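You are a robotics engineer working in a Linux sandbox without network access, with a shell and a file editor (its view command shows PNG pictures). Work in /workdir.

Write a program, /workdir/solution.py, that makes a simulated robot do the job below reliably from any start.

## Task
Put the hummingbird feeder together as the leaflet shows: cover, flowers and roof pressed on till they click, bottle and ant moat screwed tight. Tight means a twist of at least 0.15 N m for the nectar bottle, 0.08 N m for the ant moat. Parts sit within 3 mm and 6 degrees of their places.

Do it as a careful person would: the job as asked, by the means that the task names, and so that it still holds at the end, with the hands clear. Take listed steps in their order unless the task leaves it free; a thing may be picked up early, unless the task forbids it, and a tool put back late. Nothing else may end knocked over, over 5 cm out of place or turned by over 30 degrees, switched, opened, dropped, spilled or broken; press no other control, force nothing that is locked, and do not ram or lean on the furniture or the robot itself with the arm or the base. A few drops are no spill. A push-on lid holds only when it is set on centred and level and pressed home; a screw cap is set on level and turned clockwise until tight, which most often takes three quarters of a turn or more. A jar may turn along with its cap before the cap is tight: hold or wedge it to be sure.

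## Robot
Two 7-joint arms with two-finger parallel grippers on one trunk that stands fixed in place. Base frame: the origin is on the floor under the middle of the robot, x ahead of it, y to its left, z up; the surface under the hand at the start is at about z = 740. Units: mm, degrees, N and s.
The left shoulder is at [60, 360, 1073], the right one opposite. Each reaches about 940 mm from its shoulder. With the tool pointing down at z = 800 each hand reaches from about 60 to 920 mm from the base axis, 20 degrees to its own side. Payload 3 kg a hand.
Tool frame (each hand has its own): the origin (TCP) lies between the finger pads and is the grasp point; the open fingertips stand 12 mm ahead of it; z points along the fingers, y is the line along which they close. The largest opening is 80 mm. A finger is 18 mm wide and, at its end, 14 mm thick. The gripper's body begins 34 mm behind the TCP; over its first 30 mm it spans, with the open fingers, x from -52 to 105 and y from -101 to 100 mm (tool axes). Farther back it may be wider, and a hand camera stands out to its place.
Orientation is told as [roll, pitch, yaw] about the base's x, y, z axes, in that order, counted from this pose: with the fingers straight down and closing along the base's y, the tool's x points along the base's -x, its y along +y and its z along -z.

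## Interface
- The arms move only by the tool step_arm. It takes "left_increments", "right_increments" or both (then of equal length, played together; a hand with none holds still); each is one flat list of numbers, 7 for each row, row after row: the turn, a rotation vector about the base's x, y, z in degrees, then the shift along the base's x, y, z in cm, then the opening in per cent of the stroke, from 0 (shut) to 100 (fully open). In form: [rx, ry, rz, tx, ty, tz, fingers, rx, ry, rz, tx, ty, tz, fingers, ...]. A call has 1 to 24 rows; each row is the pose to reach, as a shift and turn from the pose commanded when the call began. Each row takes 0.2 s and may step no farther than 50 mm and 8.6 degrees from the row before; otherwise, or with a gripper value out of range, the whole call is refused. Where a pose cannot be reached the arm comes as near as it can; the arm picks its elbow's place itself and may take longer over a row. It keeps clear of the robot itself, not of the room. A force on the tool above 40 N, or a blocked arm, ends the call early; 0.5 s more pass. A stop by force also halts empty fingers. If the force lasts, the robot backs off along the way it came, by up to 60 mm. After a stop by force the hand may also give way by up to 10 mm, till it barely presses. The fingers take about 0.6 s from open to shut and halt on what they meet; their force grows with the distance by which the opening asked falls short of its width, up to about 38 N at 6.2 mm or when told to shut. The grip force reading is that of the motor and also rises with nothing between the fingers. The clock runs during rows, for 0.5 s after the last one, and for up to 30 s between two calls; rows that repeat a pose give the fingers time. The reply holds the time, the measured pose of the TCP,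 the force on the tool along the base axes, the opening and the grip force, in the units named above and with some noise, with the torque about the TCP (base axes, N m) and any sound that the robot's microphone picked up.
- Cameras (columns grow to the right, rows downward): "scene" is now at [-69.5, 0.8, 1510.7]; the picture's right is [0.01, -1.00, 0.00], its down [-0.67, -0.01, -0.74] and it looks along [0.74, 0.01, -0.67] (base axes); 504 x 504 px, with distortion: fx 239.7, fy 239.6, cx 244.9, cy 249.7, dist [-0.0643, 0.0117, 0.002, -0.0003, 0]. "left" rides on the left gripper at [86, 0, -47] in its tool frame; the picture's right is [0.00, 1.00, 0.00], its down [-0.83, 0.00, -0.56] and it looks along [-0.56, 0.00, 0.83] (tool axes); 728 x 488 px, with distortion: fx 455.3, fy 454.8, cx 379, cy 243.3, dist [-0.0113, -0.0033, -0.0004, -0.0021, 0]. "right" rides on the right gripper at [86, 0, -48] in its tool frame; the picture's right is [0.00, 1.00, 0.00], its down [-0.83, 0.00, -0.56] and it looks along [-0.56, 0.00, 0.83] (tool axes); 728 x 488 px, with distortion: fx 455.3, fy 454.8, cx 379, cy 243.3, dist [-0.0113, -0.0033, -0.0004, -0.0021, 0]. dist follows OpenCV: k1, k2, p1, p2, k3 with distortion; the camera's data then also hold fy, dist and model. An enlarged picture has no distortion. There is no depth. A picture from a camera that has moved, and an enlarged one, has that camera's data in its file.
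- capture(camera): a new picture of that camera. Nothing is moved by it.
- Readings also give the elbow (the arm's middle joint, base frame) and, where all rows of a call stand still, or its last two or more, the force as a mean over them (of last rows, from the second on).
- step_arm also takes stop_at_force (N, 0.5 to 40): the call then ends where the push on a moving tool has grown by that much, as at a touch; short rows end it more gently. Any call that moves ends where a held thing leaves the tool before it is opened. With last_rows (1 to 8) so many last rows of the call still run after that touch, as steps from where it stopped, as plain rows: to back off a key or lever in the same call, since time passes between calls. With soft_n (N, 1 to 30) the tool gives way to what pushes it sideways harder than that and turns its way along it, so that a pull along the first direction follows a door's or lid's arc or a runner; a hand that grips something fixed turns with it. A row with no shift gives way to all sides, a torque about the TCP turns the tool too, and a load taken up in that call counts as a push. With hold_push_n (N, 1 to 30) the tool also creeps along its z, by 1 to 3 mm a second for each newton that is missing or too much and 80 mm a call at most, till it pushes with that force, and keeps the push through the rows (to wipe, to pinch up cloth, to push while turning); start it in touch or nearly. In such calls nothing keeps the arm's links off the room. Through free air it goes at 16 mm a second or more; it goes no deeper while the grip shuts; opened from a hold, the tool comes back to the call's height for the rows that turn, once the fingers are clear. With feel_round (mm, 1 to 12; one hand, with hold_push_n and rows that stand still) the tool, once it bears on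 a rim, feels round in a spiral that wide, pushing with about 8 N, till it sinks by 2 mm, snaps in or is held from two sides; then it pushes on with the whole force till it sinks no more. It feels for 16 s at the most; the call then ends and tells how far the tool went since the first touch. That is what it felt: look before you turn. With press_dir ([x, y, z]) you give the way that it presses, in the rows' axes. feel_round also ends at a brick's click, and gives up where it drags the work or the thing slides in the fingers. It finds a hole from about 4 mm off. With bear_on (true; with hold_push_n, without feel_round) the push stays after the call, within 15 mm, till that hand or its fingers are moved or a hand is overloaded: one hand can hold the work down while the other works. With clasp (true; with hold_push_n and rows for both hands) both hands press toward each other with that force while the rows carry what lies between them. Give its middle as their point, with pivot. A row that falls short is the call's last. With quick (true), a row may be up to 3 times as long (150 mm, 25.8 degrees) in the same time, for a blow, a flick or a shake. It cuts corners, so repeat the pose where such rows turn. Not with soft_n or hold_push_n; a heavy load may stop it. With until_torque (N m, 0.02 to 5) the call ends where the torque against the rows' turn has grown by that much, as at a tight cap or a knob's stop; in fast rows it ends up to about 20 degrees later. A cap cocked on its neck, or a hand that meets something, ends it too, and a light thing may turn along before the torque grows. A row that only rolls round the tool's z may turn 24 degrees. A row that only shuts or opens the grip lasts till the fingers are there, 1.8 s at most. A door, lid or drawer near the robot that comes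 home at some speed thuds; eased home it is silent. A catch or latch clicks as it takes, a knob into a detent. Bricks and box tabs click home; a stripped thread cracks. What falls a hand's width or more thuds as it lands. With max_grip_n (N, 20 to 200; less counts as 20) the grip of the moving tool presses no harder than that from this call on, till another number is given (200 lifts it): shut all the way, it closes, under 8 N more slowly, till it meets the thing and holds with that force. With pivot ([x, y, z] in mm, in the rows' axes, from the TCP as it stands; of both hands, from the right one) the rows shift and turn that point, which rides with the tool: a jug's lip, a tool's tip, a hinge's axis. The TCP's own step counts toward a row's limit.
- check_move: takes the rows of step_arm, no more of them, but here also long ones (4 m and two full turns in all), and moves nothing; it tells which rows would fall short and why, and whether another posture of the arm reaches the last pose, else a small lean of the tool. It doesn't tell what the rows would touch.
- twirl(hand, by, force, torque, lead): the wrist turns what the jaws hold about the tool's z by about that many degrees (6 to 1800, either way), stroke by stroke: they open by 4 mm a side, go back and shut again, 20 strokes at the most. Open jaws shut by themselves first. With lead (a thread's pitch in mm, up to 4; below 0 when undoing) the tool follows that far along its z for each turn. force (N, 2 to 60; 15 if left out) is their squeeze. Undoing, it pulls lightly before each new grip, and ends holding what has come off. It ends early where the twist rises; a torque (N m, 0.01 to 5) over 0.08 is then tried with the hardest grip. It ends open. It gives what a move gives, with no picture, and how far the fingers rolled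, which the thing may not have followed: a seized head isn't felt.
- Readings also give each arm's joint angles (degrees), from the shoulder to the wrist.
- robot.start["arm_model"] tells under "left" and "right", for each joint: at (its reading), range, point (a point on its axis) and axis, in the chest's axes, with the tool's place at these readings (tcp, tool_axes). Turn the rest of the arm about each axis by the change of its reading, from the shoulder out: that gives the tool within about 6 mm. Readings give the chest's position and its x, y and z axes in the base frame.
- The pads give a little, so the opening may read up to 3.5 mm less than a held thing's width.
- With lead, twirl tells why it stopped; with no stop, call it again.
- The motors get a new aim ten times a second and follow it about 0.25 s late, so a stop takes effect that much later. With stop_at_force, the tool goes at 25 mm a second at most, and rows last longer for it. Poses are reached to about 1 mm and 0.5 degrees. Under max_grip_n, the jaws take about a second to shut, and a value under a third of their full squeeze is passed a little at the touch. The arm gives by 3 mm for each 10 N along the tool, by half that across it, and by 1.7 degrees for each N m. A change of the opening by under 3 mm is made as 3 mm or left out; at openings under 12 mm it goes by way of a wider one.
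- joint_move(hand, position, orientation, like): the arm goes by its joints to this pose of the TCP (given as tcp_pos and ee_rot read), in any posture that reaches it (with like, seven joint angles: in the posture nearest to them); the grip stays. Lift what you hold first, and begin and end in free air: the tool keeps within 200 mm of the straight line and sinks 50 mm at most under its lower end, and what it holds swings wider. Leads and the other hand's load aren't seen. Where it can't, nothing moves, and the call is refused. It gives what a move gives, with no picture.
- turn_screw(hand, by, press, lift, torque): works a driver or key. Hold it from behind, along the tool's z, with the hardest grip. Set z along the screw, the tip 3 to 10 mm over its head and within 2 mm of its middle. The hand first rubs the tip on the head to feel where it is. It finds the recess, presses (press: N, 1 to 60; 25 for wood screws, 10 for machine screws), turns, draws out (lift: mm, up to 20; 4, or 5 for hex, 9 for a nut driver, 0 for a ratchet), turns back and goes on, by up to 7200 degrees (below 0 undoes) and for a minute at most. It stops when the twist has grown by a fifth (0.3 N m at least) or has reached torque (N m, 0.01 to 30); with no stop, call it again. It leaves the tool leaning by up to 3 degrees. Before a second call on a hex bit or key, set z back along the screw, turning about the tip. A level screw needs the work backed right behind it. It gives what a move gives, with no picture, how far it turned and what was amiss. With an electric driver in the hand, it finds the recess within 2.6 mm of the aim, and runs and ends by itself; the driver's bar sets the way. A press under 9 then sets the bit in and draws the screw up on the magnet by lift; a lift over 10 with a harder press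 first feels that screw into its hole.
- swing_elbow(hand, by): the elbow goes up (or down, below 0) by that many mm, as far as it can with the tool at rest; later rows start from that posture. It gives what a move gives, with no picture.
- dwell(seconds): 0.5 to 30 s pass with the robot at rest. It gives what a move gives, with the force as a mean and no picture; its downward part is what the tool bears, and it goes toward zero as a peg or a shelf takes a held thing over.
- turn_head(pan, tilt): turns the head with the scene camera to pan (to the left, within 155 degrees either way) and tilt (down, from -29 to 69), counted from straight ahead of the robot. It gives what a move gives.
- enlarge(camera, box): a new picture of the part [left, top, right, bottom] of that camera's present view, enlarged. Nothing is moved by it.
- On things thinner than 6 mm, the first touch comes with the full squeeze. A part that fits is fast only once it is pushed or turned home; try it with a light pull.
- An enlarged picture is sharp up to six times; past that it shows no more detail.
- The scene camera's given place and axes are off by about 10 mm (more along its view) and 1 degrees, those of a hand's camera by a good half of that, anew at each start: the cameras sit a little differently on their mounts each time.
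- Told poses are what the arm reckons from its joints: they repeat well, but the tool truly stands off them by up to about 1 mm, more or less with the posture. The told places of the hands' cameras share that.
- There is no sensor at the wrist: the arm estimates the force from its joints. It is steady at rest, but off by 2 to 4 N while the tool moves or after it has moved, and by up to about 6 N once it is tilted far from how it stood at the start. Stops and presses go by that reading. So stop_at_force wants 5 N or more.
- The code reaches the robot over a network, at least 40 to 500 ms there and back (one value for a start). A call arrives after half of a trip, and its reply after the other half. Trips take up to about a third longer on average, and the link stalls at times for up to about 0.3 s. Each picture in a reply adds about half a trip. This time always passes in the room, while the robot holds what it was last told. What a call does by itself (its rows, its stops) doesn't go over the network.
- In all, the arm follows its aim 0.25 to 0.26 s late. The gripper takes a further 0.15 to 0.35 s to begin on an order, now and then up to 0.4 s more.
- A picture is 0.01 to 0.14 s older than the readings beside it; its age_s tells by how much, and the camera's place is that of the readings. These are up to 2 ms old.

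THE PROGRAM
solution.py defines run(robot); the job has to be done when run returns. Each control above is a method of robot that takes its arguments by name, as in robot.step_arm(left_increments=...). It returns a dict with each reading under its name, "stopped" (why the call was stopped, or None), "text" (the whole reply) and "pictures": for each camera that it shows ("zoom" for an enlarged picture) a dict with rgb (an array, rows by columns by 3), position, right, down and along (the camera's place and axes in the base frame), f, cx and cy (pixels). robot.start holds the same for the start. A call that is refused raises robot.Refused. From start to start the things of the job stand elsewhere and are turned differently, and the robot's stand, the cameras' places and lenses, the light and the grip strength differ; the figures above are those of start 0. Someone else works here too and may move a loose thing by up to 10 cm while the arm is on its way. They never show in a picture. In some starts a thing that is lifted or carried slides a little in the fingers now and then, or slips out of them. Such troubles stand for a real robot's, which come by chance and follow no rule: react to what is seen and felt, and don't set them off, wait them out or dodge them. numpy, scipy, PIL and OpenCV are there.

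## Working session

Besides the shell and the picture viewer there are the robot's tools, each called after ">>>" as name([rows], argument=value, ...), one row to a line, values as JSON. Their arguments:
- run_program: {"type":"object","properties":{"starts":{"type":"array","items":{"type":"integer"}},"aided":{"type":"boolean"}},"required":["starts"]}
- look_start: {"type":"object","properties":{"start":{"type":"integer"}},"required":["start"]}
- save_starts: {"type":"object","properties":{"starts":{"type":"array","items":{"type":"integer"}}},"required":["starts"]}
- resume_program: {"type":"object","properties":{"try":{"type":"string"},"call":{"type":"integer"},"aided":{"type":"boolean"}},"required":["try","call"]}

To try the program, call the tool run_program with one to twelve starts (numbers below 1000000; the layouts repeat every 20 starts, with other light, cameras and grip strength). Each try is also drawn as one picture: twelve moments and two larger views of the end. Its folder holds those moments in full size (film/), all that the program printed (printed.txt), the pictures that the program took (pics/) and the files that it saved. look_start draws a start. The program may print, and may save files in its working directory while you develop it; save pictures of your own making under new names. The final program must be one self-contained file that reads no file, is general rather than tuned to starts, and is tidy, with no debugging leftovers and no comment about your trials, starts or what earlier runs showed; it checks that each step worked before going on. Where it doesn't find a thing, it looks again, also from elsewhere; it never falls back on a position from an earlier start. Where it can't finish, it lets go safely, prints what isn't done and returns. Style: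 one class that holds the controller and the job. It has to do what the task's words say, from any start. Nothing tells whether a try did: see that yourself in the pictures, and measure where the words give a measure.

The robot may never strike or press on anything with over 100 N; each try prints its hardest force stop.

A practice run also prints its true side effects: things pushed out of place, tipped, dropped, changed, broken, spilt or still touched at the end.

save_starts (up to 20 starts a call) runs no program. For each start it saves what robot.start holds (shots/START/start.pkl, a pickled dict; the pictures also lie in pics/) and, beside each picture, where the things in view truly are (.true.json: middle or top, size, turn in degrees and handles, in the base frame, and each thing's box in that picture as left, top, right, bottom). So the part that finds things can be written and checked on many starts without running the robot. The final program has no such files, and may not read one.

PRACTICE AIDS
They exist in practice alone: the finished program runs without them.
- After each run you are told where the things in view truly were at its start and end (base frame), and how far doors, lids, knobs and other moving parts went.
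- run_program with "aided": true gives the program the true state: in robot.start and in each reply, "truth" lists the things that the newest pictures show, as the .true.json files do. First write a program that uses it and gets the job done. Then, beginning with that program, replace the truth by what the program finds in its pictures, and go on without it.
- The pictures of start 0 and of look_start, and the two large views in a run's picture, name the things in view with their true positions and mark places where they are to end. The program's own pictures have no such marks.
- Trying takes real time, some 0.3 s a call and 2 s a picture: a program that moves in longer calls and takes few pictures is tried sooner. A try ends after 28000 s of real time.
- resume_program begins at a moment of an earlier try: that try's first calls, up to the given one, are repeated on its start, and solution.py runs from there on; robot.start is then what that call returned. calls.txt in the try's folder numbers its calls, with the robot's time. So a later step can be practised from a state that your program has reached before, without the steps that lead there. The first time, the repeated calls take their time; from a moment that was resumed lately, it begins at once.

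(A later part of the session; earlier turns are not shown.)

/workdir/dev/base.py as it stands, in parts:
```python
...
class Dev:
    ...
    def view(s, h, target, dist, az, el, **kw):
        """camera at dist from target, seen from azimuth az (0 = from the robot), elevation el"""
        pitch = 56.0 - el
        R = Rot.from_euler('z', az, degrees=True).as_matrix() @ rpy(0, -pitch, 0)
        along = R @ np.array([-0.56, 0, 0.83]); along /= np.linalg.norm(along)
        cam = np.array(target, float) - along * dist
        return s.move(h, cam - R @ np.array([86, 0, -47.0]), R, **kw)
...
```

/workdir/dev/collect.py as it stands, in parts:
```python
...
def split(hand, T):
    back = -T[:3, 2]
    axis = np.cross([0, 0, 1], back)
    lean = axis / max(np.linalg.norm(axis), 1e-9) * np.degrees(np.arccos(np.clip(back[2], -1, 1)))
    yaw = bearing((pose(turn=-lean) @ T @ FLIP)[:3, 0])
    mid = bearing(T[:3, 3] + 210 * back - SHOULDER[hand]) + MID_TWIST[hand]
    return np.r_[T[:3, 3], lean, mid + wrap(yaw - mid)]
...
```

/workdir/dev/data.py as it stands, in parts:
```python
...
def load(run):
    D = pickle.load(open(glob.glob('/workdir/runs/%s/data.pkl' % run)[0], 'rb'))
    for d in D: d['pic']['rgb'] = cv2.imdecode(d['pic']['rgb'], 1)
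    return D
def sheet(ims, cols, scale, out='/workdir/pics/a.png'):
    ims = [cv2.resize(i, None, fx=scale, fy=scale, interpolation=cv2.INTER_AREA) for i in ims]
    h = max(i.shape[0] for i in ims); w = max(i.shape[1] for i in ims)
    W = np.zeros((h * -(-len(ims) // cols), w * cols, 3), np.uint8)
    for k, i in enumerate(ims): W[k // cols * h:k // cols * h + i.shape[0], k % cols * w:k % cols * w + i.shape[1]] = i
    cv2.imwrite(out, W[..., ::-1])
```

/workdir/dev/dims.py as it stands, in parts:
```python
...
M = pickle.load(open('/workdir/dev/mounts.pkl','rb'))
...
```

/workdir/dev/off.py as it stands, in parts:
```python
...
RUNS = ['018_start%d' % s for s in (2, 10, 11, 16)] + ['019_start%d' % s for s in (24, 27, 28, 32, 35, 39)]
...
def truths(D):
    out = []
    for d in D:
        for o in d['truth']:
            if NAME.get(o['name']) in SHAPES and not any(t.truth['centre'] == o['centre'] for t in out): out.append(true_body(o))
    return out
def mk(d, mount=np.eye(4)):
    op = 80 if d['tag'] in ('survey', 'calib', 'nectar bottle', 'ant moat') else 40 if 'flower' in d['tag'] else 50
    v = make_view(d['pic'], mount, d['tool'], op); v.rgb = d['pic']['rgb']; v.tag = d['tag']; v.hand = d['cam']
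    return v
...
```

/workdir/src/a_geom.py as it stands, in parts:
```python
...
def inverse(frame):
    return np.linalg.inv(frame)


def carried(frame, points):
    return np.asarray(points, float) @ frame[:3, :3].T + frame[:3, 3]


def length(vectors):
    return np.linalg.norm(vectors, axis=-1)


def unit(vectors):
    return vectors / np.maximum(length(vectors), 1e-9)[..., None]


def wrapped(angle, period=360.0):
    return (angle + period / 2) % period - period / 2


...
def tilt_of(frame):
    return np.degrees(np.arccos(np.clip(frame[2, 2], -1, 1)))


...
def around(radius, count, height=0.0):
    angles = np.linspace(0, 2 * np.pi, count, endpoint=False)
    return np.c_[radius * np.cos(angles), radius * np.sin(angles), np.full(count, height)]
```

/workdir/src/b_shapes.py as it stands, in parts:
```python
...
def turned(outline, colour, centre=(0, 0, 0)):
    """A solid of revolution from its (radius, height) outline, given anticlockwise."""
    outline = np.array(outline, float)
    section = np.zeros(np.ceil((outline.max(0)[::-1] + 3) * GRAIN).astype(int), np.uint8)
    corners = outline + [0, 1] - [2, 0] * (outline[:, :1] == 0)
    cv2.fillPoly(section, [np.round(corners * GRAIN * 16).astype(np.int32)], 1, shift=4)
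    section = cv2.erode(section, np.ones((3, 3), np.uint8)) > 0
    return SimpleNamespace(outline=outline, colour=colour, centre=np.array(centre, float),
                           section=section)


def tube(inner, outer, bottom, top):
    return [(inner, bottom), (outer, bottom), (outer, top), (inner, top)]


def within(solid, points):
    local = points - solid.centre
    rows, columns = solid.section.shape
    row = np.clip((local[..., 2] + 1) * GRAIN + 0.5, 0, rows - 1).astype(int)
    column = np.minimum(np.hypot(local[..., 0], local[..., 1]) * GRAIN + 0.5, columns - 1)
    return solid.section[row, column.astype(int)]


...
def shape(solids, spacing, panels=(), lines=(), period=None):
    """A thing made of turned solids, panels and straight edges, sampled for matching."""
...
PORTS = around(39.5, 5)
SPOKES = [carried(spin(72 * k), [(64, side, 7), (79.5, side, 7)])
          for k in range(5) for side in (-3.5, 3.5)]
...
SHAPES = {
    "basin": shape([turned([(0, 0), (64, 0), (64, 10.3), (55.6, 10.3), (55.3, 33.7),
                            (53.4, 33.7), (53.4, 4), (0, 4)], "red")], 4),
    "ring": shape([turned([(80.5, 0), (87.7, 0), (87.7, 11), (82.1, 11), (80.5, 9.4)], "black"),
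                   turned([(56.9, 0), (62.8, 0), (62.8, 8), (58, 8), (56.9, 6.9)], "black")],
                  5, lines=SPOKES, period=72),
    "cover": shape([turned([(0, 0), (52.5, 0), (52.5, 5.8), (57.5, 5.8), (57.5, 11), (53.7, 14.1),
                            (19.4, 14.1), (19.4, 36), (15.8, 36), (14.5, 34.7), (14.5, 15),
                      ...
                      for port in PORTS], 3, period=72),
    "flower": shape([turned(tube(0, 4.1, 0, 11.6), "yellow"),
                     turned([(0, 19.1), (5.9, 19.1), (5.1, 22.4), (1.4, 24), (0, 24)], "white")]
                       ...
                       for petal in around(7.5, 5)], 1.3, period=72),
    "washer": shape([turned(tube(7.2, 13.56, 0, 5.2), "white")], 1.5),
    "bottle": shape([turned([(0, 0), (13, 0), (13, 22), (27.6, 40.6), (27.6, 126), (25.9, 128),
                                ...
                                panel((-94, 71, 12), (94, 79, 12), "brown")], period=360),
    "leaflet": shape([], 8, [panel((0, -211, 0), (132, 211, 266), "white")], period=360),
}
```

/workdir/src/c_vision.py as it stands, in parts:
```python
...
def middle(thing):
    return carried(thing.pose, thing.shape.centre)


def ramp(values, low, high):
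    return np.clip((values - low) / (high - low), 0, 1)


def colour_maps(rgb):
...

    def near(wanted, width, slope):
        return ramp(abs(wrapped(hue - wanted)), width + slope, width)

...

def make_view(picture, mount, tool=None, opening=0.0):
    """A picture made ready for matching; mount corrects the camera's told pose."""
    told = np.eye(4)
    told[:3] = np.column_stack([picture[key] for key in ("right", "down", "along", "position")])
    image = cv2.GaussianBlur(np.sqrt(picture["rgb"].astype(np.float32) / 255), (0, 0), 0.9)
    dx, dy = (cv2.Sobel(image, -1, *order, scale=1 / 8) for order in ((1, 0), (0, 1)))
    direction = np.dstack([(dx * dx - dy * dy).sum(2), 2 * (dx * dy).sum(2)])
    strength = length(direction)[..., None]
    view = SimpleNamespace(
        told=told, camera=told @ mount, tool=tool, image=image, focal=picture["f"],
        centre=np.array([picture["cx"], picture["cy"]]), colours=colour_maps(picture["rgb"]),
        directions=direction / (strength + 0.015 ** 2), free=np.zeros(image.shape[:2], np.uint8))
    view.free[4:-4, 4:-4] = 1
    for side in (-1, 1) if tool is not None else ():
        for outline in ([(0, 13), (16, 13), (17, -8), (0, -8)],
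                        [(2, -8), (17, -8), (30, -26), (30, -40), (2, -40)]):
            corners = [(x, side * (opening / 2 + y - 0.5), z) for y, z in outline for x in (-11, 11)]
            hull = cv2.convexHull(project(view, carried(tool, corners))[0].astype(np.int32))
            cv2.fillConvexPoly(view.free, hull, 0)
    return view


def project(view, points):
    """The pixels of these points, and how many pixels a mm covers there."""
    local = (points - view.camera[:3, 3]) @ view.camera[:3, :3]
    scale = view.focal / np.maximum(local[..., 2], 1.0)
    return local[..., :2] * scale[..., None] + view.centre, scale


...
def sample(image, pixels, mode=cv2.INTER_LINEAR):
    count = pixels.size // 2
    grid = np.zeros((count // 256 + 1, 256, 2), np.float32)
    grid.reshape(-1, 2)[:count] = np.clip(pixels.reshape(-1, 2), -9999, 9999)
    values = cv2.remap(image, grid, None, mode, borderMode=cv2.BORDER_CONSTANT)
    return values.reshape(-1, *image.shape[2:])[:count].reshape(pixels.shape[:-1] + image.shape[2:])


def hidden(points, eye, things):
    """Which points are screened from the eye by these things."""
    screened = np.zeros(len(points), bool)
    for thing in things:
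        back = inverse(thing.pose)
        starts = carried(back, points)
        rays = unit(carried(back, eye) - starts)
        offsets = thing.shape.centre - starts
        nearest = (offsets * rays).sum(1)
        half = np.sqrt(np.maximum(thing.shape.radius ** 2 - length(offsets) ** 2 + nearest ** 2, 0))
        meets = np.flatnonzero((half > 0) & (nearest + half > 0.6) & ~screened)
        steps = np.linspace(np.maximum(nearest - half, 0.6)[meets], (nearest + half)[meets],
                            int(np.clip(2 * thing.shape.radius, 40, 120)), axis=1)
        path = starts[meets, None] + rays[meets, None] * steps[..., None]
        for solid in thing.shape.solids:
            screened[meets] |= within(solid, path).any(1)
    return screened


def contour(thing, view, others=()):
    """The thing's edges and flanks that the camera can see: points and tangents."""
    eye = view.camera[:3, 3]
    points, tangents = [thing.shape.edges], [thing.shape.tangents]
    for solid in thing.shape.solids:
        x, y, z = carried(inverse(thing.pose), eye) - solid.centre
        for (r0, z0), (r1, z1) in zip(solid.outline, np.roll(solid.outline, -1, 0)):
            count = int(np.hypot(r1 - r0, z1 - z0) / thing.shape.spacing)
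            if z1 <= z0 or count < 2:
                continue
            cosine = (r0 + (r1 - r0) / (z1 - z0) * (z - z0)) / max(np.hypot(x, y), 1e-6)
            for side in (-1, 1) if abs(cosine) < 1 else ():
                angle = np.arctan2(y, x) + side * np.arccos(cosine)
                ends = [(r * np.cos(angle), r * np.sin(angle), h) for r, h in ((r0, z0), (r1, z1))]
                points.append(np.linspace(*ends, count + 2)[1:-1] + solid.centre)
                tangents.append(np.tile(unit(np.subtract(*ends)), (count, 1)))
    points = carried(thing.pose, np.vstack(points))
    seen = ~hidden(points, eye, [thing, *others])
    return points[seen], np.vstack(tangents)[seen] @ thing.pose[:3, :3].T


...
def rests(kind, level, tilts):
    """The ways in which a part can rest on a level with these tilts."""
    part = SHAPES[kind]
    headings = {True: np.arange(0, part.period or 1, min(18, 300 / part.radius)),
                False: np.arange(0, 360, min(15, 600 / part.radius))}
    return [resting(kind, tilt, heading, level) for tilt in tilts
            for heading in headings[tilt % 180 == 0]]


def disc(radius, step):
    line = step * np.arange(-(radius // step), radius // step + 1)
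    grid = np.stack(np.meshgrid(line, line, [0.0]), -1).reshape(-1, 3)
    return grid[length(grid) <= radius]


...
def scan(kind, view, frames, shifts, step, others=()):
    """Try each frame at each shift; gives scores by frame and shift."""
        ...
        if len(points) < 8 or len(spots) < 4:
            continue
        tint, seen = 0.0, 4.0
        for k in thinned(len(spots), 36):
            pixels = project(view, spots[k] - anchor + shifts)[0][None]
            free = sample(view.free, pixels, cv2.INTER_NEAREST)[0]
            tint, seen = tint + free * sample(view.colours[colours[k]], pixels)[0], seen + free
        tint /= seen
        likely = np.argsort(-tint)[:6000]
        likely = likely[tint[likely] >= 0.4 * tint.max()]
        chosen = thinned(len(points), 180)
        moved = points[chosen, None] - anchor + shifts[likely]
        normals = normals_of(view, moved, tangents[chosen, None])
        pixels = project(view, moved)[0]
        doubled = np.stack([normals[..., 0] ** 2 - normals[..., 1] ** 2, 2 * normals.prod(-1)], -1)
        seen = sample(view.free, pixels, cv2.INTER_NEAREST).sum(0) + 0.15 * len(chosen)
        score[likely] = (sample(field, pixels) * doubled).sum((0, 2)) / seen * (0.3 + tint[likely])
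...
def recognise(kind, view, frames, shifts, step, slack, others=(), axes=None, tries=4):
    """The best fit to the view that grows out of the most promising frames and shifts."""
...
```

```bash
cd /workdir/dev; cat > t2.py <<'E'
from dims import *
P=pickle.load(open('/workdir/runs/008_start17/grip.pkl','rb'))
m=np.load('cam17_cover.npy'); print(m)
ims=[]
for (pic,p,R),ax in zip(P[:2],(1,0)):
    v=make_view(pic,np.eye(4)); T=np.eye(4); T[:3,:3]=R; T[:3,3]=p
    u,z=np.meshgrid(np.arange(-130,130,.4),np.arange(-200,30,.4))
    # plane through tool axis facing the camera
    e=R.T@(v.camera[:3,3]-p); ax=0 if abs(e[1])>abs(e[0]) else 1
    Q=np.stack([u,0*u,z] if ax==0 else [0*u,u,z],-1); print(ax,e)
    im=sample(pic['rgb'],project(v,carried(T,Q))[0]).copy()
    for k in range(-200,30,20): im[int((k+200)/.4),::4]=(255,0,0) if k else (0,255,0)
    for k in range(-120,130,20): im[::4,int((k+130)/.4)]=(255,0,0) if k else (0,255,0)
    ims.append(im)
sheet(ims,2,1.1)
E
python3 t2.py
```

```text
[ 0.80229337 -5.20820988  0.37351071  0.37698527  0.56522704  0.08465307]
0 [   0.86591102 -379.7430239   -39.67626495]
1 [-379.93094918   -1.1644036   -41.46526284]
```

View /workdir/pics/a.png

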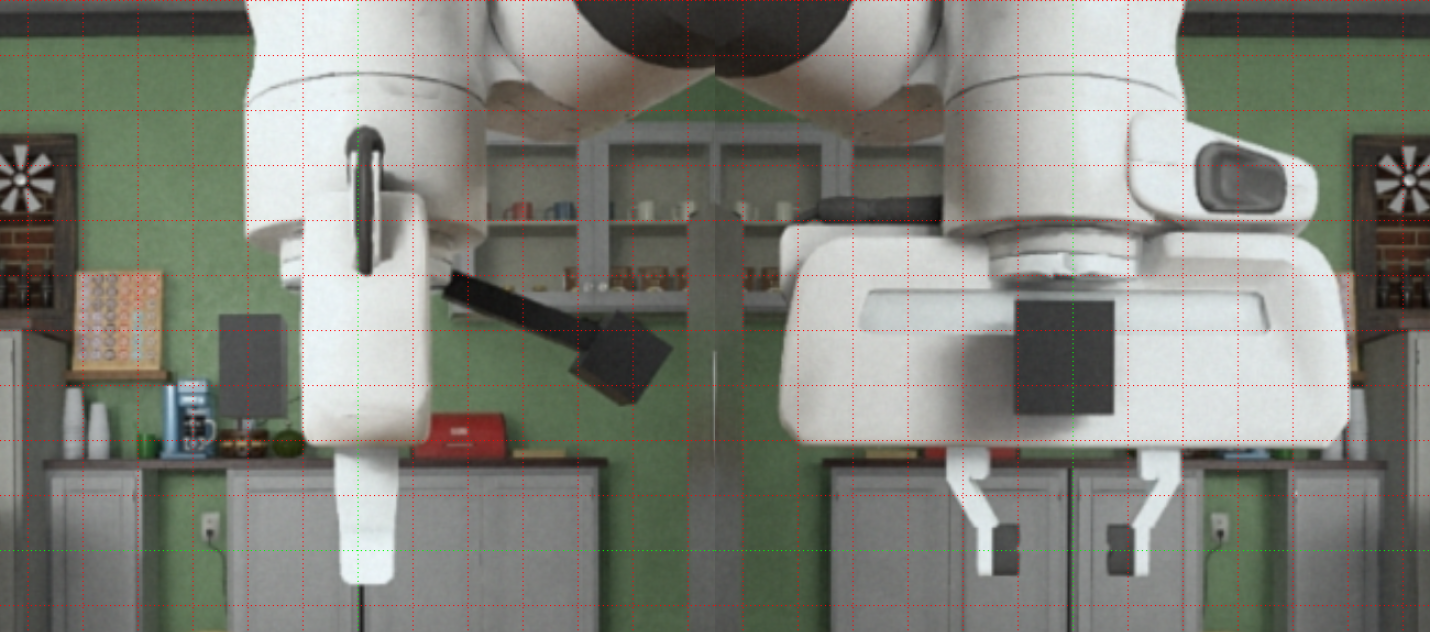

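```bash
cd /workdir
python3 - <<'E'
p='/workdir/src/b_shapes.py'; s=open(p).read()
s=s.replace('''    return SimpleNamespace(outline=outline, colour=colour, centre=np.array(centre, float),
                           section=section)
''','''    heart = UP * (outline[:, 1].min() + outline[:, 1].max()) / 2
    return SimpleNamespace(outline=outline, colour=colour, centre=np.array(centre, float),
                           section=section, heart=heart + centre,
                           radius=length(outline - heart[1:]).max())
''')
a=s.index('    "cover": shape('); b=s.index('    "flower": shape(')
s=s[:a]+'''    "cover": shape([PLATE] + [turned(BOSS, "red", port) for port in PORTS], 3, period=72),
    "crown": shape([PLATE] + [turned(outline, colour, port + 8 * UP) for port in PORTS
                              for outline, colour in (HEAD, EYE)], 3, period=72),
'''+s[b:]
a=s.index('    "flower": shape('); b=s.index('    "washer": shape(')
s=s[:a]+'''    "flower": shape([turned(tube(0, 4.1, 0, 11.6), "yellow"), turned(*EYE)]
                    + [turned(tube(0, 7.35, 11.6, 19.1), "yellow", petal)
                       for petal in around(7.5, 5)], 1.3, period=72),
'''+s[b:]
s=s.replace('''SPOKES = [''','''PLATE = turned([(0, 0), (52.5, 0), (52.5, 5.8), (57.5, 5.8), (57.5, 11), (53.7, 14.1), (19.4, 14.1),
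                (19.4, 36), (15.8, 36), (14.5, 34.7), (14.5, 15), (0, 15)], "red")
BOSS = [(4.8, 14.1), (9, 14.1), (9, 17), (6, 17), (4.8, 15.8)]
HEAD = tube(0, 14.2, 11.6, 19.1), "yellow"
EYE = [(0, 19.1), (5.9, 19.1), (5.1, 22.4), (1.4, 24), (0, 24)], "white"
SPOKES = [''')
s=s.replace('(132, 211, 266), "white")','(132, 211, 266), "grey")')
open(p,'w').write(s)

p='/workdir/src/c_vision.py'; s=open(p).read()
a=s.index('def hidden('); b=s.index('def contour(')
s=s[:a]+'''def hidden(points, eye, things):
    """Which points are screened from the eye by these things."""
    screened = np.zeros(len(points), bool)
    for thing in things:
        back = inverse(thing.pose)
        starts = carried(back, points)
        rays = unit(carried(back, eye) - starts)
        for solid in thing.shape.solids:
            offsets = solid.heart - starts
            nearest = (offsets * rays).sum(1)
            half = np.sqrt(np.maximum(solid.radius ** 2 - length(offsets) ** 2 + nearest ** 2, 0))
            meets = np.flatnonzero((half > 0) & (nearest + half > 0.6) & ~screened)
            if len(meets):
                steps = np.linspace(np.maximum(nearest - half, 0.6)[meets], (nearest + half)[meets],
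                                    int(np.clip(2 * solid.radius, 20, 120)), axis=1)
                path = starts[meets, None] + rays[meets, None] * steps[..., None]
                screened[meets] = within(solid, path).any(1)
    return screened


'''+s[b:]
a=s.index('    def near(wanted'); b=s.index('def make_view(')
s=s[:a]+'''    pallor = smooth.min(2)
    contrast = pallor / (cv2.blur(pallor, (81, 81)) + 0.01)

    def near(wanted, width, slope):
        return ramp(abs(wrapped(hue - wanted)), width + slope, width)

    return {
        "red": near(358, 12, 5) * ramp(saturation, 0.35, 0.5),
        "yellow": near(46, 12, 5) * ramp(saturation, 0.4, 0.55),
        "teal": near(167, 35, 20) * ramp(saturation, 0.08, 0.18),
        "copper": near(20, 7, 6) * ramp(saturation, 0.42, 0.56),
        "brown": near(30, 15, 10) * ramp(saturation, 0.12, 0.25),
        "white": ramp(saturation, 0.5, 0.3) * ramp(contrast, 1.0, 1.2),
        "grey": ramp(saturation, 0.25, 0.15) * ramp(value, 0.15, 0.28),
        "black": ramp(saturation, 0.4, 0.25) * ramp(value, 0.52, 0.4),
    }


'''+s[b:]
s+='''def peaks(scores, places, apart, count):
    """The best places that lie this far apart."""
    scores, found = scores.copy(), []
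    while len(found) < count and scores.max() > 0:
        found.append(places[scores.argmax()])
        scores[length(places - found[-1]) < apart] = 0
    return found


'''
open(p,'w').write(s)
E
cd dev; cat > wide.py <<'E'
from dims import *
import sys
np.set_printoptions(suppress=True,linewidth=200,precision=2)
TILTS={'flower':(0,49),'bottle':(0,90),'moat':(0,51,90),'roof':(0,130)}
LEVEL={'ring':750,'washer':750,'roof':745,'leaflet':740,'flower tray':740,'perch tray':740,'basin':740}
def discover(kind, view, count, others=()):
    part=SHAPES[kind]; step=float(np.clip(part.radius/12,3,9))
    grid=np.stack(np.meshgrid(np.arange(250,1000,step),np.arange(-600,900,step),[0.]),-1).reshape(-1,3)
    grid=grid[sample(view.free,project(view,grid+UP*745)[0],cv2.INTER_NEAREST)>0]
    level=LEVEL.get(kind,744)
    frames=rests(kind,level,(0,))
    t0=time.time()
    sc=scan(kind,view,frames,grid,step).max(0); t1=time.time()
    out=[]
    for p in peaks(sc,grid,min(part.radius,60),count):
        b=recognise(kind,view,rests(kind,level,TILTS.get(kind,(0,))),p+disc(3*step,step/2),step/2,[6,6,4,3,3,10] if part.radius<100 else [9,9,.1,.01,.01,5],others,tries=3)
        b.sc=sc[length(grid-p).argmin()]; out.append(b)
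    return out,t1-t0,time.time()-t1
if __name__=='__main__':
  cal=int(sys.argv[1]); kinds=sys.argv[2].split(',')
  for run in RUNS:
    D=load(run); T=truths(D)
    for kind in kinds:
      for d in D[:2]:
        if (d['cam']=='left')!=(kind in('basin','ring','washer','roof','perch tray','leaflet')): continue
        v=mk(d,M[run,d['cam']] if cal else np.eye(4))
        F,a,b=discover(kind,v,8 if kind=='flower' else 3)
        s=''
        for f in F:
            tt=[t for t in T if t.kind==kind]
            e=min([length(np.array(t.truth['centre'])-carried(f.pose,UP*t.truth['size'][2]/2)) for t in tt]) if tt else middle(f)[0]
            s+=' | %.2f e%.2f t%.2f d%.0f T%.0f'%(f.sc,f.edges,f.tint,e,tilt_of(f.pose))
        print(run[9:],kind,'%.1f %.1f'%(a,b),s)
E
export OMP_NUM_THREADS=1; (python3 wide.py 0 basin,ring,washer,roof | sort -k2,2 -s > /tmp/a.txt &  python3 wide.py 0 cover,bottle,moat,flower | sort -k2,2 -s > /tmp/b.txt; wait); cat /tmp/a.txt /tmp/b.txt
```

```text
2 basin 0.1 0.2  | 0.82 e0.92 t1.00 d11 T1 | 0.42 e0.66 t0.82 d258 T1 | 0.09 e0.41 t0.63 d239 T2
10 basin 0.1 0.2  | 0.79 e0.92 t0.99 d8 T1 | 0.34 e0.71 t0.32 d241 T3 | 0.02 e0.24 t0.26 d95 T0
11 basin 0.1 0.2  | 0.80 e0.91 t1.00 d11 T1 | 0.42 e0.75 t0.59 d205 T2 | 0.05 e0.35 t0.47 d232 T1
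16 basin 0.0 0.1  | 0.69 e0.83 t0.98 d8 T1 | 0.10 e0.51 t0.50 d47 T2
24 basin 0.1 0.2  | 0.78 e0.95 t1.00 d12 T1 | 0.45 e0.75 t0.83 d257 T3 | 0.10 e0.44 t0.65 d241 T1
27 basin 0.0 0.1  | 0.79 e0.89 t1.00 d10 T0 | 0.36 e0.76 t0.35 d204 T4 | 0.03 e0.22 t0.52 d39 T0
28 basin 0.2 0.2  | 0.71 e0.88 t0.96 d15 T1 | 0.40 e0.68 t0.63 d187 T1 | 0.13 e0.37 t0.55 d228 T0
32 basin 0.1 0.2  | 0.81 e0.94 t0.99 d6 T1 | 0.43 e0.74 t0.67 d220 T1 | 0.12 e0.34 t0.57 d270 T1
35 basin 0.1 0.2  | 0.81 e0.92 t1.00 d6 T0 | 0.03 e0.28 t0.60 d44 T0 | 0.02 e0.27 t0.53 d49 T2
39 basin 0.1 0.2  | 0.80 e0.91 t1.00 d8 T1 | 0.41 e0.77 t0.60 d226 T1 | 0.06 e0.41 t0.59 d266 T1
2 ring 0.9 1.7  | 0.60 e0.77 t0.99 d10 T3 | 0.39 e0.65 t0.65 d602 T0 | 0.16 e0.38 t0.50 d133 T1
10 ring 0.7 1.8  | 0.72 e0.89 t0.98 d5 T1 | 0.33 e0.63 t0.37 d578 T2 | 0.05 e0.42 t0.32 d561 T0
11 ring 0.6 1.7  | 0.72 e0.86 t0.98 d7 T0 | 0.26 e0.57 t0.33 d604 T1 | 0.08 e0.31 t0.23 d692 T1
16 ring 0.7 1.7  | 0.66 e0.87 t0.95 d12 T1 | 0.06 e0.34 t0.24 d133 T1 | 0.06 e0.42 t0.42 d36 T3
24 ring 0.7 1.7  | 0.69 e0.91 t0.99 d10 T0 | 0.40 e0.67 t0.64 d584 T0 | 0.16 e0.43 t0.67 d595 T0
27 ring 0.5 1.7  | 0.70 e0.88 t0.99 d8 T1 | 0.30 e0.63 t0.40 d530 T3 | 0.08 e0.34 t0.25 d131 T1
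28 ring 0.9 1.6  | 0.66 e0.80 t0.94 d11 T2 | 0.28 e0.54 t0.41 d572 T0 | 0.11 e0.44 t0.50 d47 T1
32 ring 0.6 1.6  | 0.71 e0.86 t0.99 d4 T0 | 0.27 e0.56 t0.38 d597 T0 | 0.09 e0.34 t0.28 d607 T1
35 ring 0.6 1.1  | 0.78 e0.91 t0.99 d4 T0 | 0.03 e0.42 t0.42 d45 T2
39 ring 0.7 1.9  | 0.58 e0.79 t0.95 d8 T3 | 0.35 e0.64 t0.42 d569 T1 | 0.16 e0.47 t0.31 d541 T0
2 roof 0.3 0.7  | 0.71 e0.93 t0.84 d12 T0 | 0.10 e0.48 t0.36 d304 T132 | 0.07 e0.47 t0.46 d458 T133
10 roof 0.1 0.5  | 0.65 e0.89 t0.78 d7 T0 | 0.03 e0.53 t0.38 d48 T130
11 roof 0.1 0.8  | 0.66 e0.91 t0.77 d7 T0 | 0.11 e0.80 t0.21 d407 T127 | 0.05 e0.43 t0.49 d38 T132
16 roof 0.3 0.7  | 0.56 e0.88 t0.72 d10 T1 | 0.13 e0.56 t0.87 d207 T125 | 0.12 e0.53 t0.84 d316 T131
24 roof 0.3 0.7  | 0.64 e0.89 t0.78 d10 T0 | 0.06 e0.53 t0.34 d280 T131 | 0.06 e0.47 t0.27 d330 T131
27 roof 0.3 0.7  | 0.64 e0.88 t0.79 d8 T1 | 0.13 e0.82 t0.23 d333 T130 | 0.11 e0.45 t0.45 d141 T129
28 roof 0.2 0.7  | 0.59 e0.91 t0.74 d14 T1 | 0.10 e0.45 t0.35 d544 T128 | 0.08 e0.42 t0.50 d589 T128
32 roof 0.1 0.8  | 0.68 e0.91 t0.78 d3 T0 | 0.03 e0.38 t0.27 d673 T128 | 0.01 e0.44 t0.32 d521 T132
35 roof 0.1 0.3  | 0.67 e0.92 t0.76 d3 T0
39 roof 0.1 0.3  | 0.74 e0.95 t0.80 d11 T1
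2 washer 0.3 0.1  | 0.88 e1.00 t0.86 d9 T6 | 0.27 e0.46 t1.00 d645 T3 | 0.26 e0.43 t0.94 d432 T6
10 washer 0.2 0.1  | 0.70 e0.95 t0.84 d6 T4 | 0.31 e0.43 t0.90 d230 T8 | 0.30 e0.39 t0.90 d149 T6
11 washer 0.3 0.1  | 0.74 e0.94 t0.88 d5 T4 | 0.30 e0.45 t0.99 d172 T8 | 0.28 e0.42 t0.93 d228 T7
16 washer 0.3 0.1  | 0.60 e1.00 t0.75 d9 T5 | 0.36 e0.53 t0.97 d237 T6 | 0.31 e0.44 t0.91 d143 T6
24 washer 0.3 0.1  | 0.76 e0.92 t0.81 d9 T4 | 0.29 e0.52 t0.93 d408 T5 | 0.29 e0.37 t0.87 d152 T8
27 washer 0.3 0.1  | 0.66 e0.96 t0.82 d8 T4 | 0.31 e0.47 t0.73 d389 T2 | 0.30 e0.40 t0.91 d242 T7
28 washer 0.2 0.1  | 0.79 e0.96 t0.89 d9 T2 | 0.32 e0.45 t0.98 d148 T10 | 0.32 e0.38 t0.97 d408 T5
32 washer 0.3 0.2  | 0.80 e0.97 t0.84 d3 T4 | 0.29 e0.47 t0.97 d174 T4 | 0.28 e0.42 t0.90 d229 T7
35 washer 0.3 0.1  | 0.76 e0.98 t0.84 d4 T5 | 0.28 e0.46 t0.99 d167 T12 | 0.26 e0.39 t0.79 d235 T7
39 washer 0.3 0.1  | 0.90 e0.98 t0.84 d9 T5 | 0.29 e0.44 t0.96 d165 T3 | 0.25 e0.48 t0.87 d540 T1
2 bottle 0.0 1.1  | 0.47 e0.78 t0.76 d5 T0 | 0.07 e0.63 t0.91 d53 T89
10 bottle 0.0 1.8  | 0.52 e0.81 t0.82 d8 T1 | 0.08 e0.36 t0.28 d114 T1 | 0.07 e0.48 t0.97 d73 T95
11 bottle 0.1 1.4  | 0.35 e0.72 t0.63 d5 T1 | 0.09 e0.52 t0.82 d55 T86 | 0.06 e0.50 t0.44 d34 T1
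16 bottle 0.0 1.1  | 0.37 e0.81 t0.71 d7 T0 | 0.07 e0.63 t0.83 d51 T88
24 bottle 0.1 1.9  | 0.42 e0.78 t0.67 d13 T1 | 0.08 e0.55 t0.89 d86 T93 | 0.06 e0.50 t0.86 d153 T85
27 bottle 0.0 1.1  | 0.40 e0.81 t0.72 d9 T0 | 0.05 e0.52 t0.87 d70 T91
28 bottle 0.0 1.3  | 0.33 e0.74 t0.51 d18 T3 | 0.07 e0.54 t0.72 d31 T91 | 0.03 e0.37 t0.16 d87 T90
32 bottle 0.1 1.5  | 0.46 e0.76 t0.67 d7 T1 | 0.06 e0.55 t0.85 d107 T86 | 0.04 e0.37 t0.26 d64 T90
35 bottle 0.0 1.5  | 0.48 e0.75 t0.69 d9 T2 | 0.07 e0.60 t0.88 d54 T87 | 0.02 e0.32 t0.30 d64 T92
39 bottle 0.0 1.4  | 0.49 e0.82 t0.75 d7 T1 | 0.08 e0.55 t0.92 d62 T91 | 0.03 e0.33 t0.32 d66 T92
2 cover 1.2 1.5  | 0.72 e0.85 t0.95 d6 T1 | 0.43 e0.57 t1.00 d234 T1 | 0.11 e0.36 t0.43 d325 T1
10 cover 1.2 1.4  | 0.61 e0.82 t0.93 d7 T1 | 0.43 e0.59 t1.00 d260 T2 | 0.14 e0.57 t0.92 d241 T2
11 cover 1.0 1.5  | 0.66 e0.82 t0.94 d5 T1 | 0.43 e0.69 t1.00 d195 T2 | 0.10 e0.43 t0.35 d127 T3
16 cover 1.1 1.4  | 0.66 e0.82 t0.96 d7 T0 | 0.43 e0.59 t0.99 d286 T1 | 0.08 e0.34 t0.83 d255 T2
24 cover 1.5 1.7  | 0.64 e0.81 t0.96 d11 T1 | 0.38 e0.58 t1.00 d246 T1 | 0.19 e0.57 t1.00 d276 T2
27 cover 1.3 1.6  | 0.62 e0.84 t0.96 d8 T1 | 0.45 e0.59 t1.00 d242 T1 | 0.17 e0.59 t0.24 d321 T2
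28 cover 1.1 1.3  | 0.62 e0.78 t0.86 d23 T0 | 0.46 e0.56 t1.00 d209 T1 | 0.17 e0.56 t0.90 d186 T1
32 cover 1.2 1.4  | 0.69 e0.86 t0.95 d8 T0 | 0.42 e0.60 t0.95 d226 T1 | 0.08 e0.51 t1.00 d253 T4
35 cover 1.2 1.5  | 0.66 e0.85 t0.95 d3 T1 | 0.43 e0.56 t1.00 d197 T1 | 0.10 e0.48 t0.86 d189 T1
39 cover 1.3 1.5  | 0.69 e0.83 t0.92 d8 T1 | 0.44 e0.56 t1.00 d238 T1 | 0.19 e0.58 t0.94 d221 T1
2 flower 0.5 2.5  | 0.75 e0.91 t0.90 d4 T3 | 0.68 e0.88 t0.87 d5 T3 | 0.60 e0.88 t0.87 d4 T1 | 0.58 e0.91 t0.92 d4 T2 | 0.55 e0.90 t0.91 d5 T50 | 0.05 e0.52 t0.60 d13 T47 | 0.03 e0.81 t0.89 d4 T45 | 0.02 e0.53 t0.21 d29 T3
10 flower 0.4 2.6  | 0.74 e0.93 t0.93 d5 T1 | 0.63 e0.91 t0.78 d6 T0 | 0.58 e0.91 t0.84 d11 T2 | 0.35 e0.76 t0.91 d6 T50 | 0.19 e0.65 t0.72 d6 T52 | 0.04 e0.55 t0.80 d7 T47 | 0.04 e0.70 t0.63 d25 T45 | 0.02 e0.63 t0.56 d19 T46
11 flower 0.5 2.5  | 0.58 e0.86 t0.79 d8 T1 | 0.57 e0.88 t0.76 d8 T1 | 0.54 e0.87 t0.80 d11 T1 | 0.53 e0.90 t0.87 d3 T46 | 0.52 e0.89 t0.83 d6 T1 | 0.06 e0.42 t0.35 d20 T49 | 0.05 e0.32 t0.56 d13 T50 | 0.04 e0.30 t0.21 d26 T3
16 flower 0.5 2.9  | 0.55 e0.95 t0.87 d5 T1 | 0.54 e0.91 t0.76 d7 T1 | 0.43 e0.83 t0.76 d6 T46 | 0.36 e0.85 t0.82 d5 T50 | 0.30 e0.76 t0.52 d8 T1 | 0.10 e0.42 t0.29 d32 T3 | 0.03 e0.49 t0.35 d12 T7 | 0.03 e0.31 t0.29 d37 T49
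24 flower 0.5 2.7  | 0.75 e0.87 t0.91 d10 T1 | 0.66 e0.86 t0.88 d12 T2 | 0.58 e0.86 t0.81 d16 T3 | 0.57 e0.87 t0.87 d14 T3 | 0.19 e0.62 t0.79 d14 T51 | 0.04 e0.68 t0.67 d21 T42 | 0.03 e0.32 t0.21 d36 T8 | 0.02 e0.58 t0.37 d7 T4
27 flower 0.4 2.2  | 0.74 e0.94 t0.89 d4 T1 | 0.71 e0.92 t0.86 d4 T1 | 0.67 e0.92 t0.91 d6 T2 | 0.61 e0.94 t0.91 d11 T2 | 0.46 e0.87 t0.90 d6 T51 | 0.05 e0.51 t0.67 d5 T50 | 0.02 e0.39 t0.57 d11 T44 | 0.02 e0.70 t0.62 d17 T44
28 flower 0.4 2.4  | 0.65 e0.91 t0.89 d9 T1 | 0.59 e0.87 t0.82 d12 T2 | 0.58 e0.87 t0.80 d11 T2 | 0.58 e0.85 t0.76 d13 T2 | 0.16 e0.73 t0.71 d15 T51 | 0.04 e0.62 t0.64 d13 T43 | 0.03 e0.41 t0.20 d32 T1 | 0.03 e0.74 t0.57 d10 T42
32 flower 0.4 2.5  | 0.74 e0.92 t0.90 d4 T0 | 0.68 e0.92 t0.87 d5 T0 | 0.66 e0.92 t0.80 d5 T1 | 0.58 e0.91 t0.85 d5 T1 | 0.56 e0.88 t0.85 d3 T0 | 0.11 e0.53 t0.57 d8 T2 | 0.08 e0.38 t0.30 d24 T47 | 0.05 e0.68 t0.57 d13 T51
35 flower 0.5 2.4  | 0.70 e0.93 t0.83 d10 T2 | 0.68 e0.92 t0.91 d6 T2 | 0.66 e0.93 t0.92 d6 T4 | 0.61 e0.90 t0.83 d9 T2 | 0.43 e0.87 t0.83 d8 T50 | 0.05 e0.80 t0.76 d5 T47 | 0.04 e0.69 t0.58 d20 T49 | 0.02 e0.62 t0.65 d12 T43
39 flower 0.3 2.5  | 0.65 e0.91 t0.81 d7 T1 | 0.60 e0.93 t0.93 d5 T2 | 0.58 e0.92 t0.93 d5 T1 | 0.58 e0.90 t0.76 d3 T1 | 0.30 e0.67 t0.81 d6 T52 | 0.15 e0.55 t0.30 d10 T2 | 0.06 e0.63 t0.63 d14 T44 | 0.04 e0.46 t0.60 d12 T52
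2 moat 0.2 1.3  | 0.69 e0.85 t0.89 d7 T1 | 0.41 e0.60 t1.00 d179 T50 | 0.26 e0.41 t0.97 d195 T51
10 moat 0.3 1.3  | 0.74 e0.83 t0.89 d10 T0 | 0.38 e0.59 t0.98 d179 T50 | 0.26 e0.49 t0.97 d191 T91
11 moat 0.2 1.3  | 0.74 e0.85 t0.90 d8 T1 | 0.38 e0.61 t0.99 d181 T49 | 0.32 e0.55 t1.00 d393 T3
16 moat 0.2 1.4  | 0.67 e0.85 t0.87 d7 T1 | 0.34 e0.50 t1.00 d189 T55 | 0.25 e0.63 t1.00 d465 T46
24 moat 0.3 1.5  | 0.69 e0.85 t0.93 d20 T3 | 0.45 e0.68 t1.00 d196 T50 | 0.24 e0.53 t1.00 d168 T52
27 moat 0.3 1.3  | 0.76 e0.81 t0.95 d5 T2 | 0.34 e0.57 t0.99 d185 T51 | 0.28 e0.48 t0.97 d194 T49
28 moat 0.2 1.3  | 0.59 e0.83 t0.81 d16 T3 | 0.34 e0.61 t0.99 d170 T54 | 0.23 e0.53 t0.87 d184 T52
32 moat 0.2 1.3  | 0.80 e0.87 t0.88 d3 T1 | 0.40 e0.62 t1.00 d181 T51 | 0.26 e0.48 t0.93 d194 T49
35 moat 0.2 1.4  | 0.69 e0.89 t0.88 d8 T0 | 0.41 e0.62 t1.00 d187 T53 | 0.26 e0.47 t1.00 d367 T48
39 moat 0.2 1.4  | 0.73 e0.89 t0.84 d6 T0 | 0.37 e0.62 t0.99 d177 T52 | 0.27 e0.51 t0.93 d188 T49
```

```bash
cd /workdir; python3 - <<'E'
p='/workdir/src/c_vision.py'; s=open(p).read()
s=s.replace("likely = np.argsort(-tint)[:6000]","likely = np.argsort(-tint)[:max(150, 9000 // len(frames))]")
s=s.replace('''    headings = {True: np.arange(0, part.period or 1, min(18, 300 / part.radius)),''','''    headings = {True: np.arange(0, part.period or 1, np.clip(400 / part.radius, 4, 18)),''')
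open(p,'w').write(s)
E
cd dev; export OMP_NUM_THREADS=1; (python3 wide.py 0 "perch tray,ring" | sort -k2,2 -s > /tmp/a.txt &  python3 wide.py 0 "flower tray,leaflet" | sort -k2,2 -s > /tmp/b.txt; wait); cat /tmp/a.txt /tmp/b.txt
```

```text
2 perch tray 1.6 1.8  | 0.51 e0.70 t0.78 d6 T0 | 0.26 e0.41 t0.79 d446 T0 | 0.24 e0.38 t0.82 d485 T0
10 perch tray 1.7 1.9  | 0.61 e0.84 t0.88 d7 T0 | 0.29 e0.46 t0.84 d369 T0 | 0.23 e0.45 t0.90 d444 T0
11 perch tray 1.5 1.9  | 0.68 e0.75 t0.85 d9 T0 | 0.46 e0.70 t0.58 d633 T0 | 0.30 e0.48 t0.76 d35 T0
16 perch tray 1.4 1.9  | 0.61 e0.76 t0.85 d11 T0 | 0.28 e0.52 t0.77 d461 T0 | 0.24 e0.50 t0.72 d456 T0
24 perch tray 1.3 1.7  | 0.66 e0.82 t0.85 d11 T0 | 0.29 e0.52 t0.73 d57 T0 | 0.21 e0.49 t0.76 d40 T0
27 perch tray 1.6 1.8  | 0.63 e0.82 t0.86 d9 T0 | 0.30 e0.45 t0.79 d398 T0 | 0.20 e0.45 t0.82 d462 T0
28 perch tray 1.5 1.8  | 0.64 e0.77 t0.86 d8 T0 | 0.36 e0.75 t0.58 d601 T0 | 0.27 e0.51 t0.74 d39 T0
32 perch tray 1.2 1.7  | 0.66 e0.85 t0.85 d5 T0 | 0.25 e0.45 t0.80 d414 T0 | 0.25 e0.51 t0.83 d564 T0
35 perch tray 1.4 1.8  | 0.67 e0.82 t0.87 d4 T0 | 0.33 e0.53 t0.83 d441 T0 | 0.26 e0.44 t0.89 d515 T0
39 perch tray 1.7 1.8  | 0.56 e0.69 t0.86 d10 T0 | 0.26 e0.42 t0.81 d371 T0 | 0.25 e0.51 t0.81 d514 T0
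2 ring 0.8 1.4  | 0.60 e0.77 t0.99 d10 T3 | 0.38 e0.65 t0.65 d602 T0 | 0.16 e0.38 t0.50 d133 T2
10 ring 0.5 1.3  | 0.72 e0.88 t0.98 d6 T1 | 0.32 e0.62 t0.37 d577 T2 | 0.05 e0.42 t0.32 d561 T0
11 ring 0.5 1.4  | 0.72 e0.87 t0.98 d7 T0 | 0.26 e0.57 t0.33 d604 T1 | 0.05 e0.47 t0.47 d40 T1
16 ring 0.6 1.5  | 0.66 e0.87 t0.95 d12 T1 | 0.08 e0.44 t0.46 d44 T2 | 0.05 e0.42 t0.43 d34 T2
24 ring 0.4 1.3  | 0.69 e0.90 t0.99 d10 T1 | 0.39 e0.67 t0.65 d584 T0 | 0.16 e0.42 t0.69 d599 T1
27 ring 0.4 0.9  | 0.69 e0.90 t0.99 d8 T1 | 0.30 e0.64 t0.40 d530 T3
28 ring 0.7 1.2  | 0.66 e0.78 t0.94 d11 T2 | 0.28 e0.53 t0.41 d574 T1 | 0.10 e0.45 t0.50 d47 T2
32 ring 0.5 1.4  | 0.71 e0.85 t0.99 d4 T0 | 0.27 e0.56 t0.38 d597 T0 | 0.07 e0.35 t0.32 d157 T1
35 ring 0.4 0.8  | 0.78 e0.91 t0.99 d4 T0 | 0.03 e0.41 t0.42 d45 T2
39 ring 0.3 1.4  | 0.58 e0.79 t0.95 d8 T3 | 0.35 e0.63 t0.43 d569 T1 | 0.15 e0.46 t0.29 d536 T1
2 flower tray 2.0 3.3  | 0.53 e0.69 t0.70 d7 T0 | 0.25 e0.50 t0.81 d399 T0 | 0.21 e0.52 t0.83 d624 T0
10 flower tray 2.1 3.4  | 0.49 e0.71 t0.66 d9 T0 | 0.29 e0.00 t0.00 d658 T0 | 0.24 e0.50 t0.75 d414 T0
11 flower tray 2.0 3.2  | 0.44 e0.69 t0.66 d7 T0 | 0.24 e0.44 t0.54 d65 T0 | 0.22 e0.56 t0.80 d501 T0
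16 flower tray 1.8 3.3  | 0.59 e0.76 t0.70 d7 T0 | 0.23 e0.46 t0.82 d459 T0 | 0.21 e0.41 t0.83 d493 T0
24 flower tray 1.9 3.6  | 0.49 e0.67 t0.65 d13 T0 | 0.23 e0.63 t0.78 d404 T0 | 0.20 e0.39 t0.54 d63 T0
27 flower tray 1.9 3.7  | 0.53 e0.67 t0.67 d4 T0 | 0.31 e0.00 t0.00 d685 T0 | 0.26 e0.50 t0.76 d470 T0
28 flower tray 1.9 3.0  | 0.50 e0.68 t0.68 d17 T0 | 0.30 e0.57 t0.79 d617 T0 | 0.21 e0.45 t0.51 d61 T0
32 flower tray 1.9 3.0  | 0.53 e0.69 t0.68 d6 T0 | 0.29 e0.00 t0.00 d582 T0 | 0.19 e0.38 t0.44 d97 T0
35 flower tray 1.9 2.9  | 0.55 e0.73 t0.69 d4 T0 | 0.25 e0.38 t0.81 d343 T0 | 0.21 e0.42 t0.84 d441 T0
39 flower tray 1.9 2.9  | 0.57 e0.74 t0.68 d7 T0 | 0.24 e0.56 t0.88 d524 T0 | 0.22 e0.54 t0.75 d406 T0
2 leaflet 1.5 1.7  | 0.51 e0.89 t0.88 d822 T0 | 0.35 e0.88 t0.84 d999 T0 | 0.34 e0.54 t0.84 d818 T0
10 leaflet 1.5 1.5  | 0.54 e0.94 t0.89 d864 T0 | 0.32 e0.61 t0.71 d800 T0 | 0.31 e0.69 t0.76 d873 T0
11 leaflet 1.3 1.4  | 0.58 e1.00 t0.86 d936 T0 | 0.42 e0.73 t0.85 d936 T0 | 0.36 e0.74 t0.81 d935 T0
16 leaflet 1.3 1.4  | 0.56 e0.96 t0.78 d858 T0 | 0.43 e0.72 t0.78 d860 T0 | 0.39 e0.78 t0.80 d862 T0
24 leaflet 1.4 1.4  | 0.54 e1.00 t0.89 d912 T0 | 0.34 e0.66 t0.62 d908 T0 | 0.30 e0.68 t0.77 d914 T0
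27 leaflet 1.5 1.8  | 0.49 e0.86 t0.84 d850 T0 | 0.33 e0.71 t0.77 d851 T0 | 0.32 e0.69 t0.79 d846 T0
28 leaflet 1.3 1.5  | 0.42 e0.80 t0.85 d918 T0 | 0.30 e0.55 t0.65 d875 T0 | 0.24 e0.51 t0.76 d913 T0
32 leaflet 1.4 1.5  | 0.63 e0.99 t0.89 d856 T0 | 0.36 e0.62 t0.85 d855 T0 | 0.35 e0.64 t0.83 d855 T0
35 leaflet 1.4 1.5  | 0.56 e1.00 t0.88 d821 T0 | 0.44 e0.72 t0.88 d810 T0 | 0.38 e0.85 t0.92 d799 T0
39 leaflet 1.3 1.5  | 0.58 e0.94 t0.89 d811 T0 | 0.37 e0.95 t0.87 d974 T0 | 0.32 e0.64 t0.83 d813 T0
```

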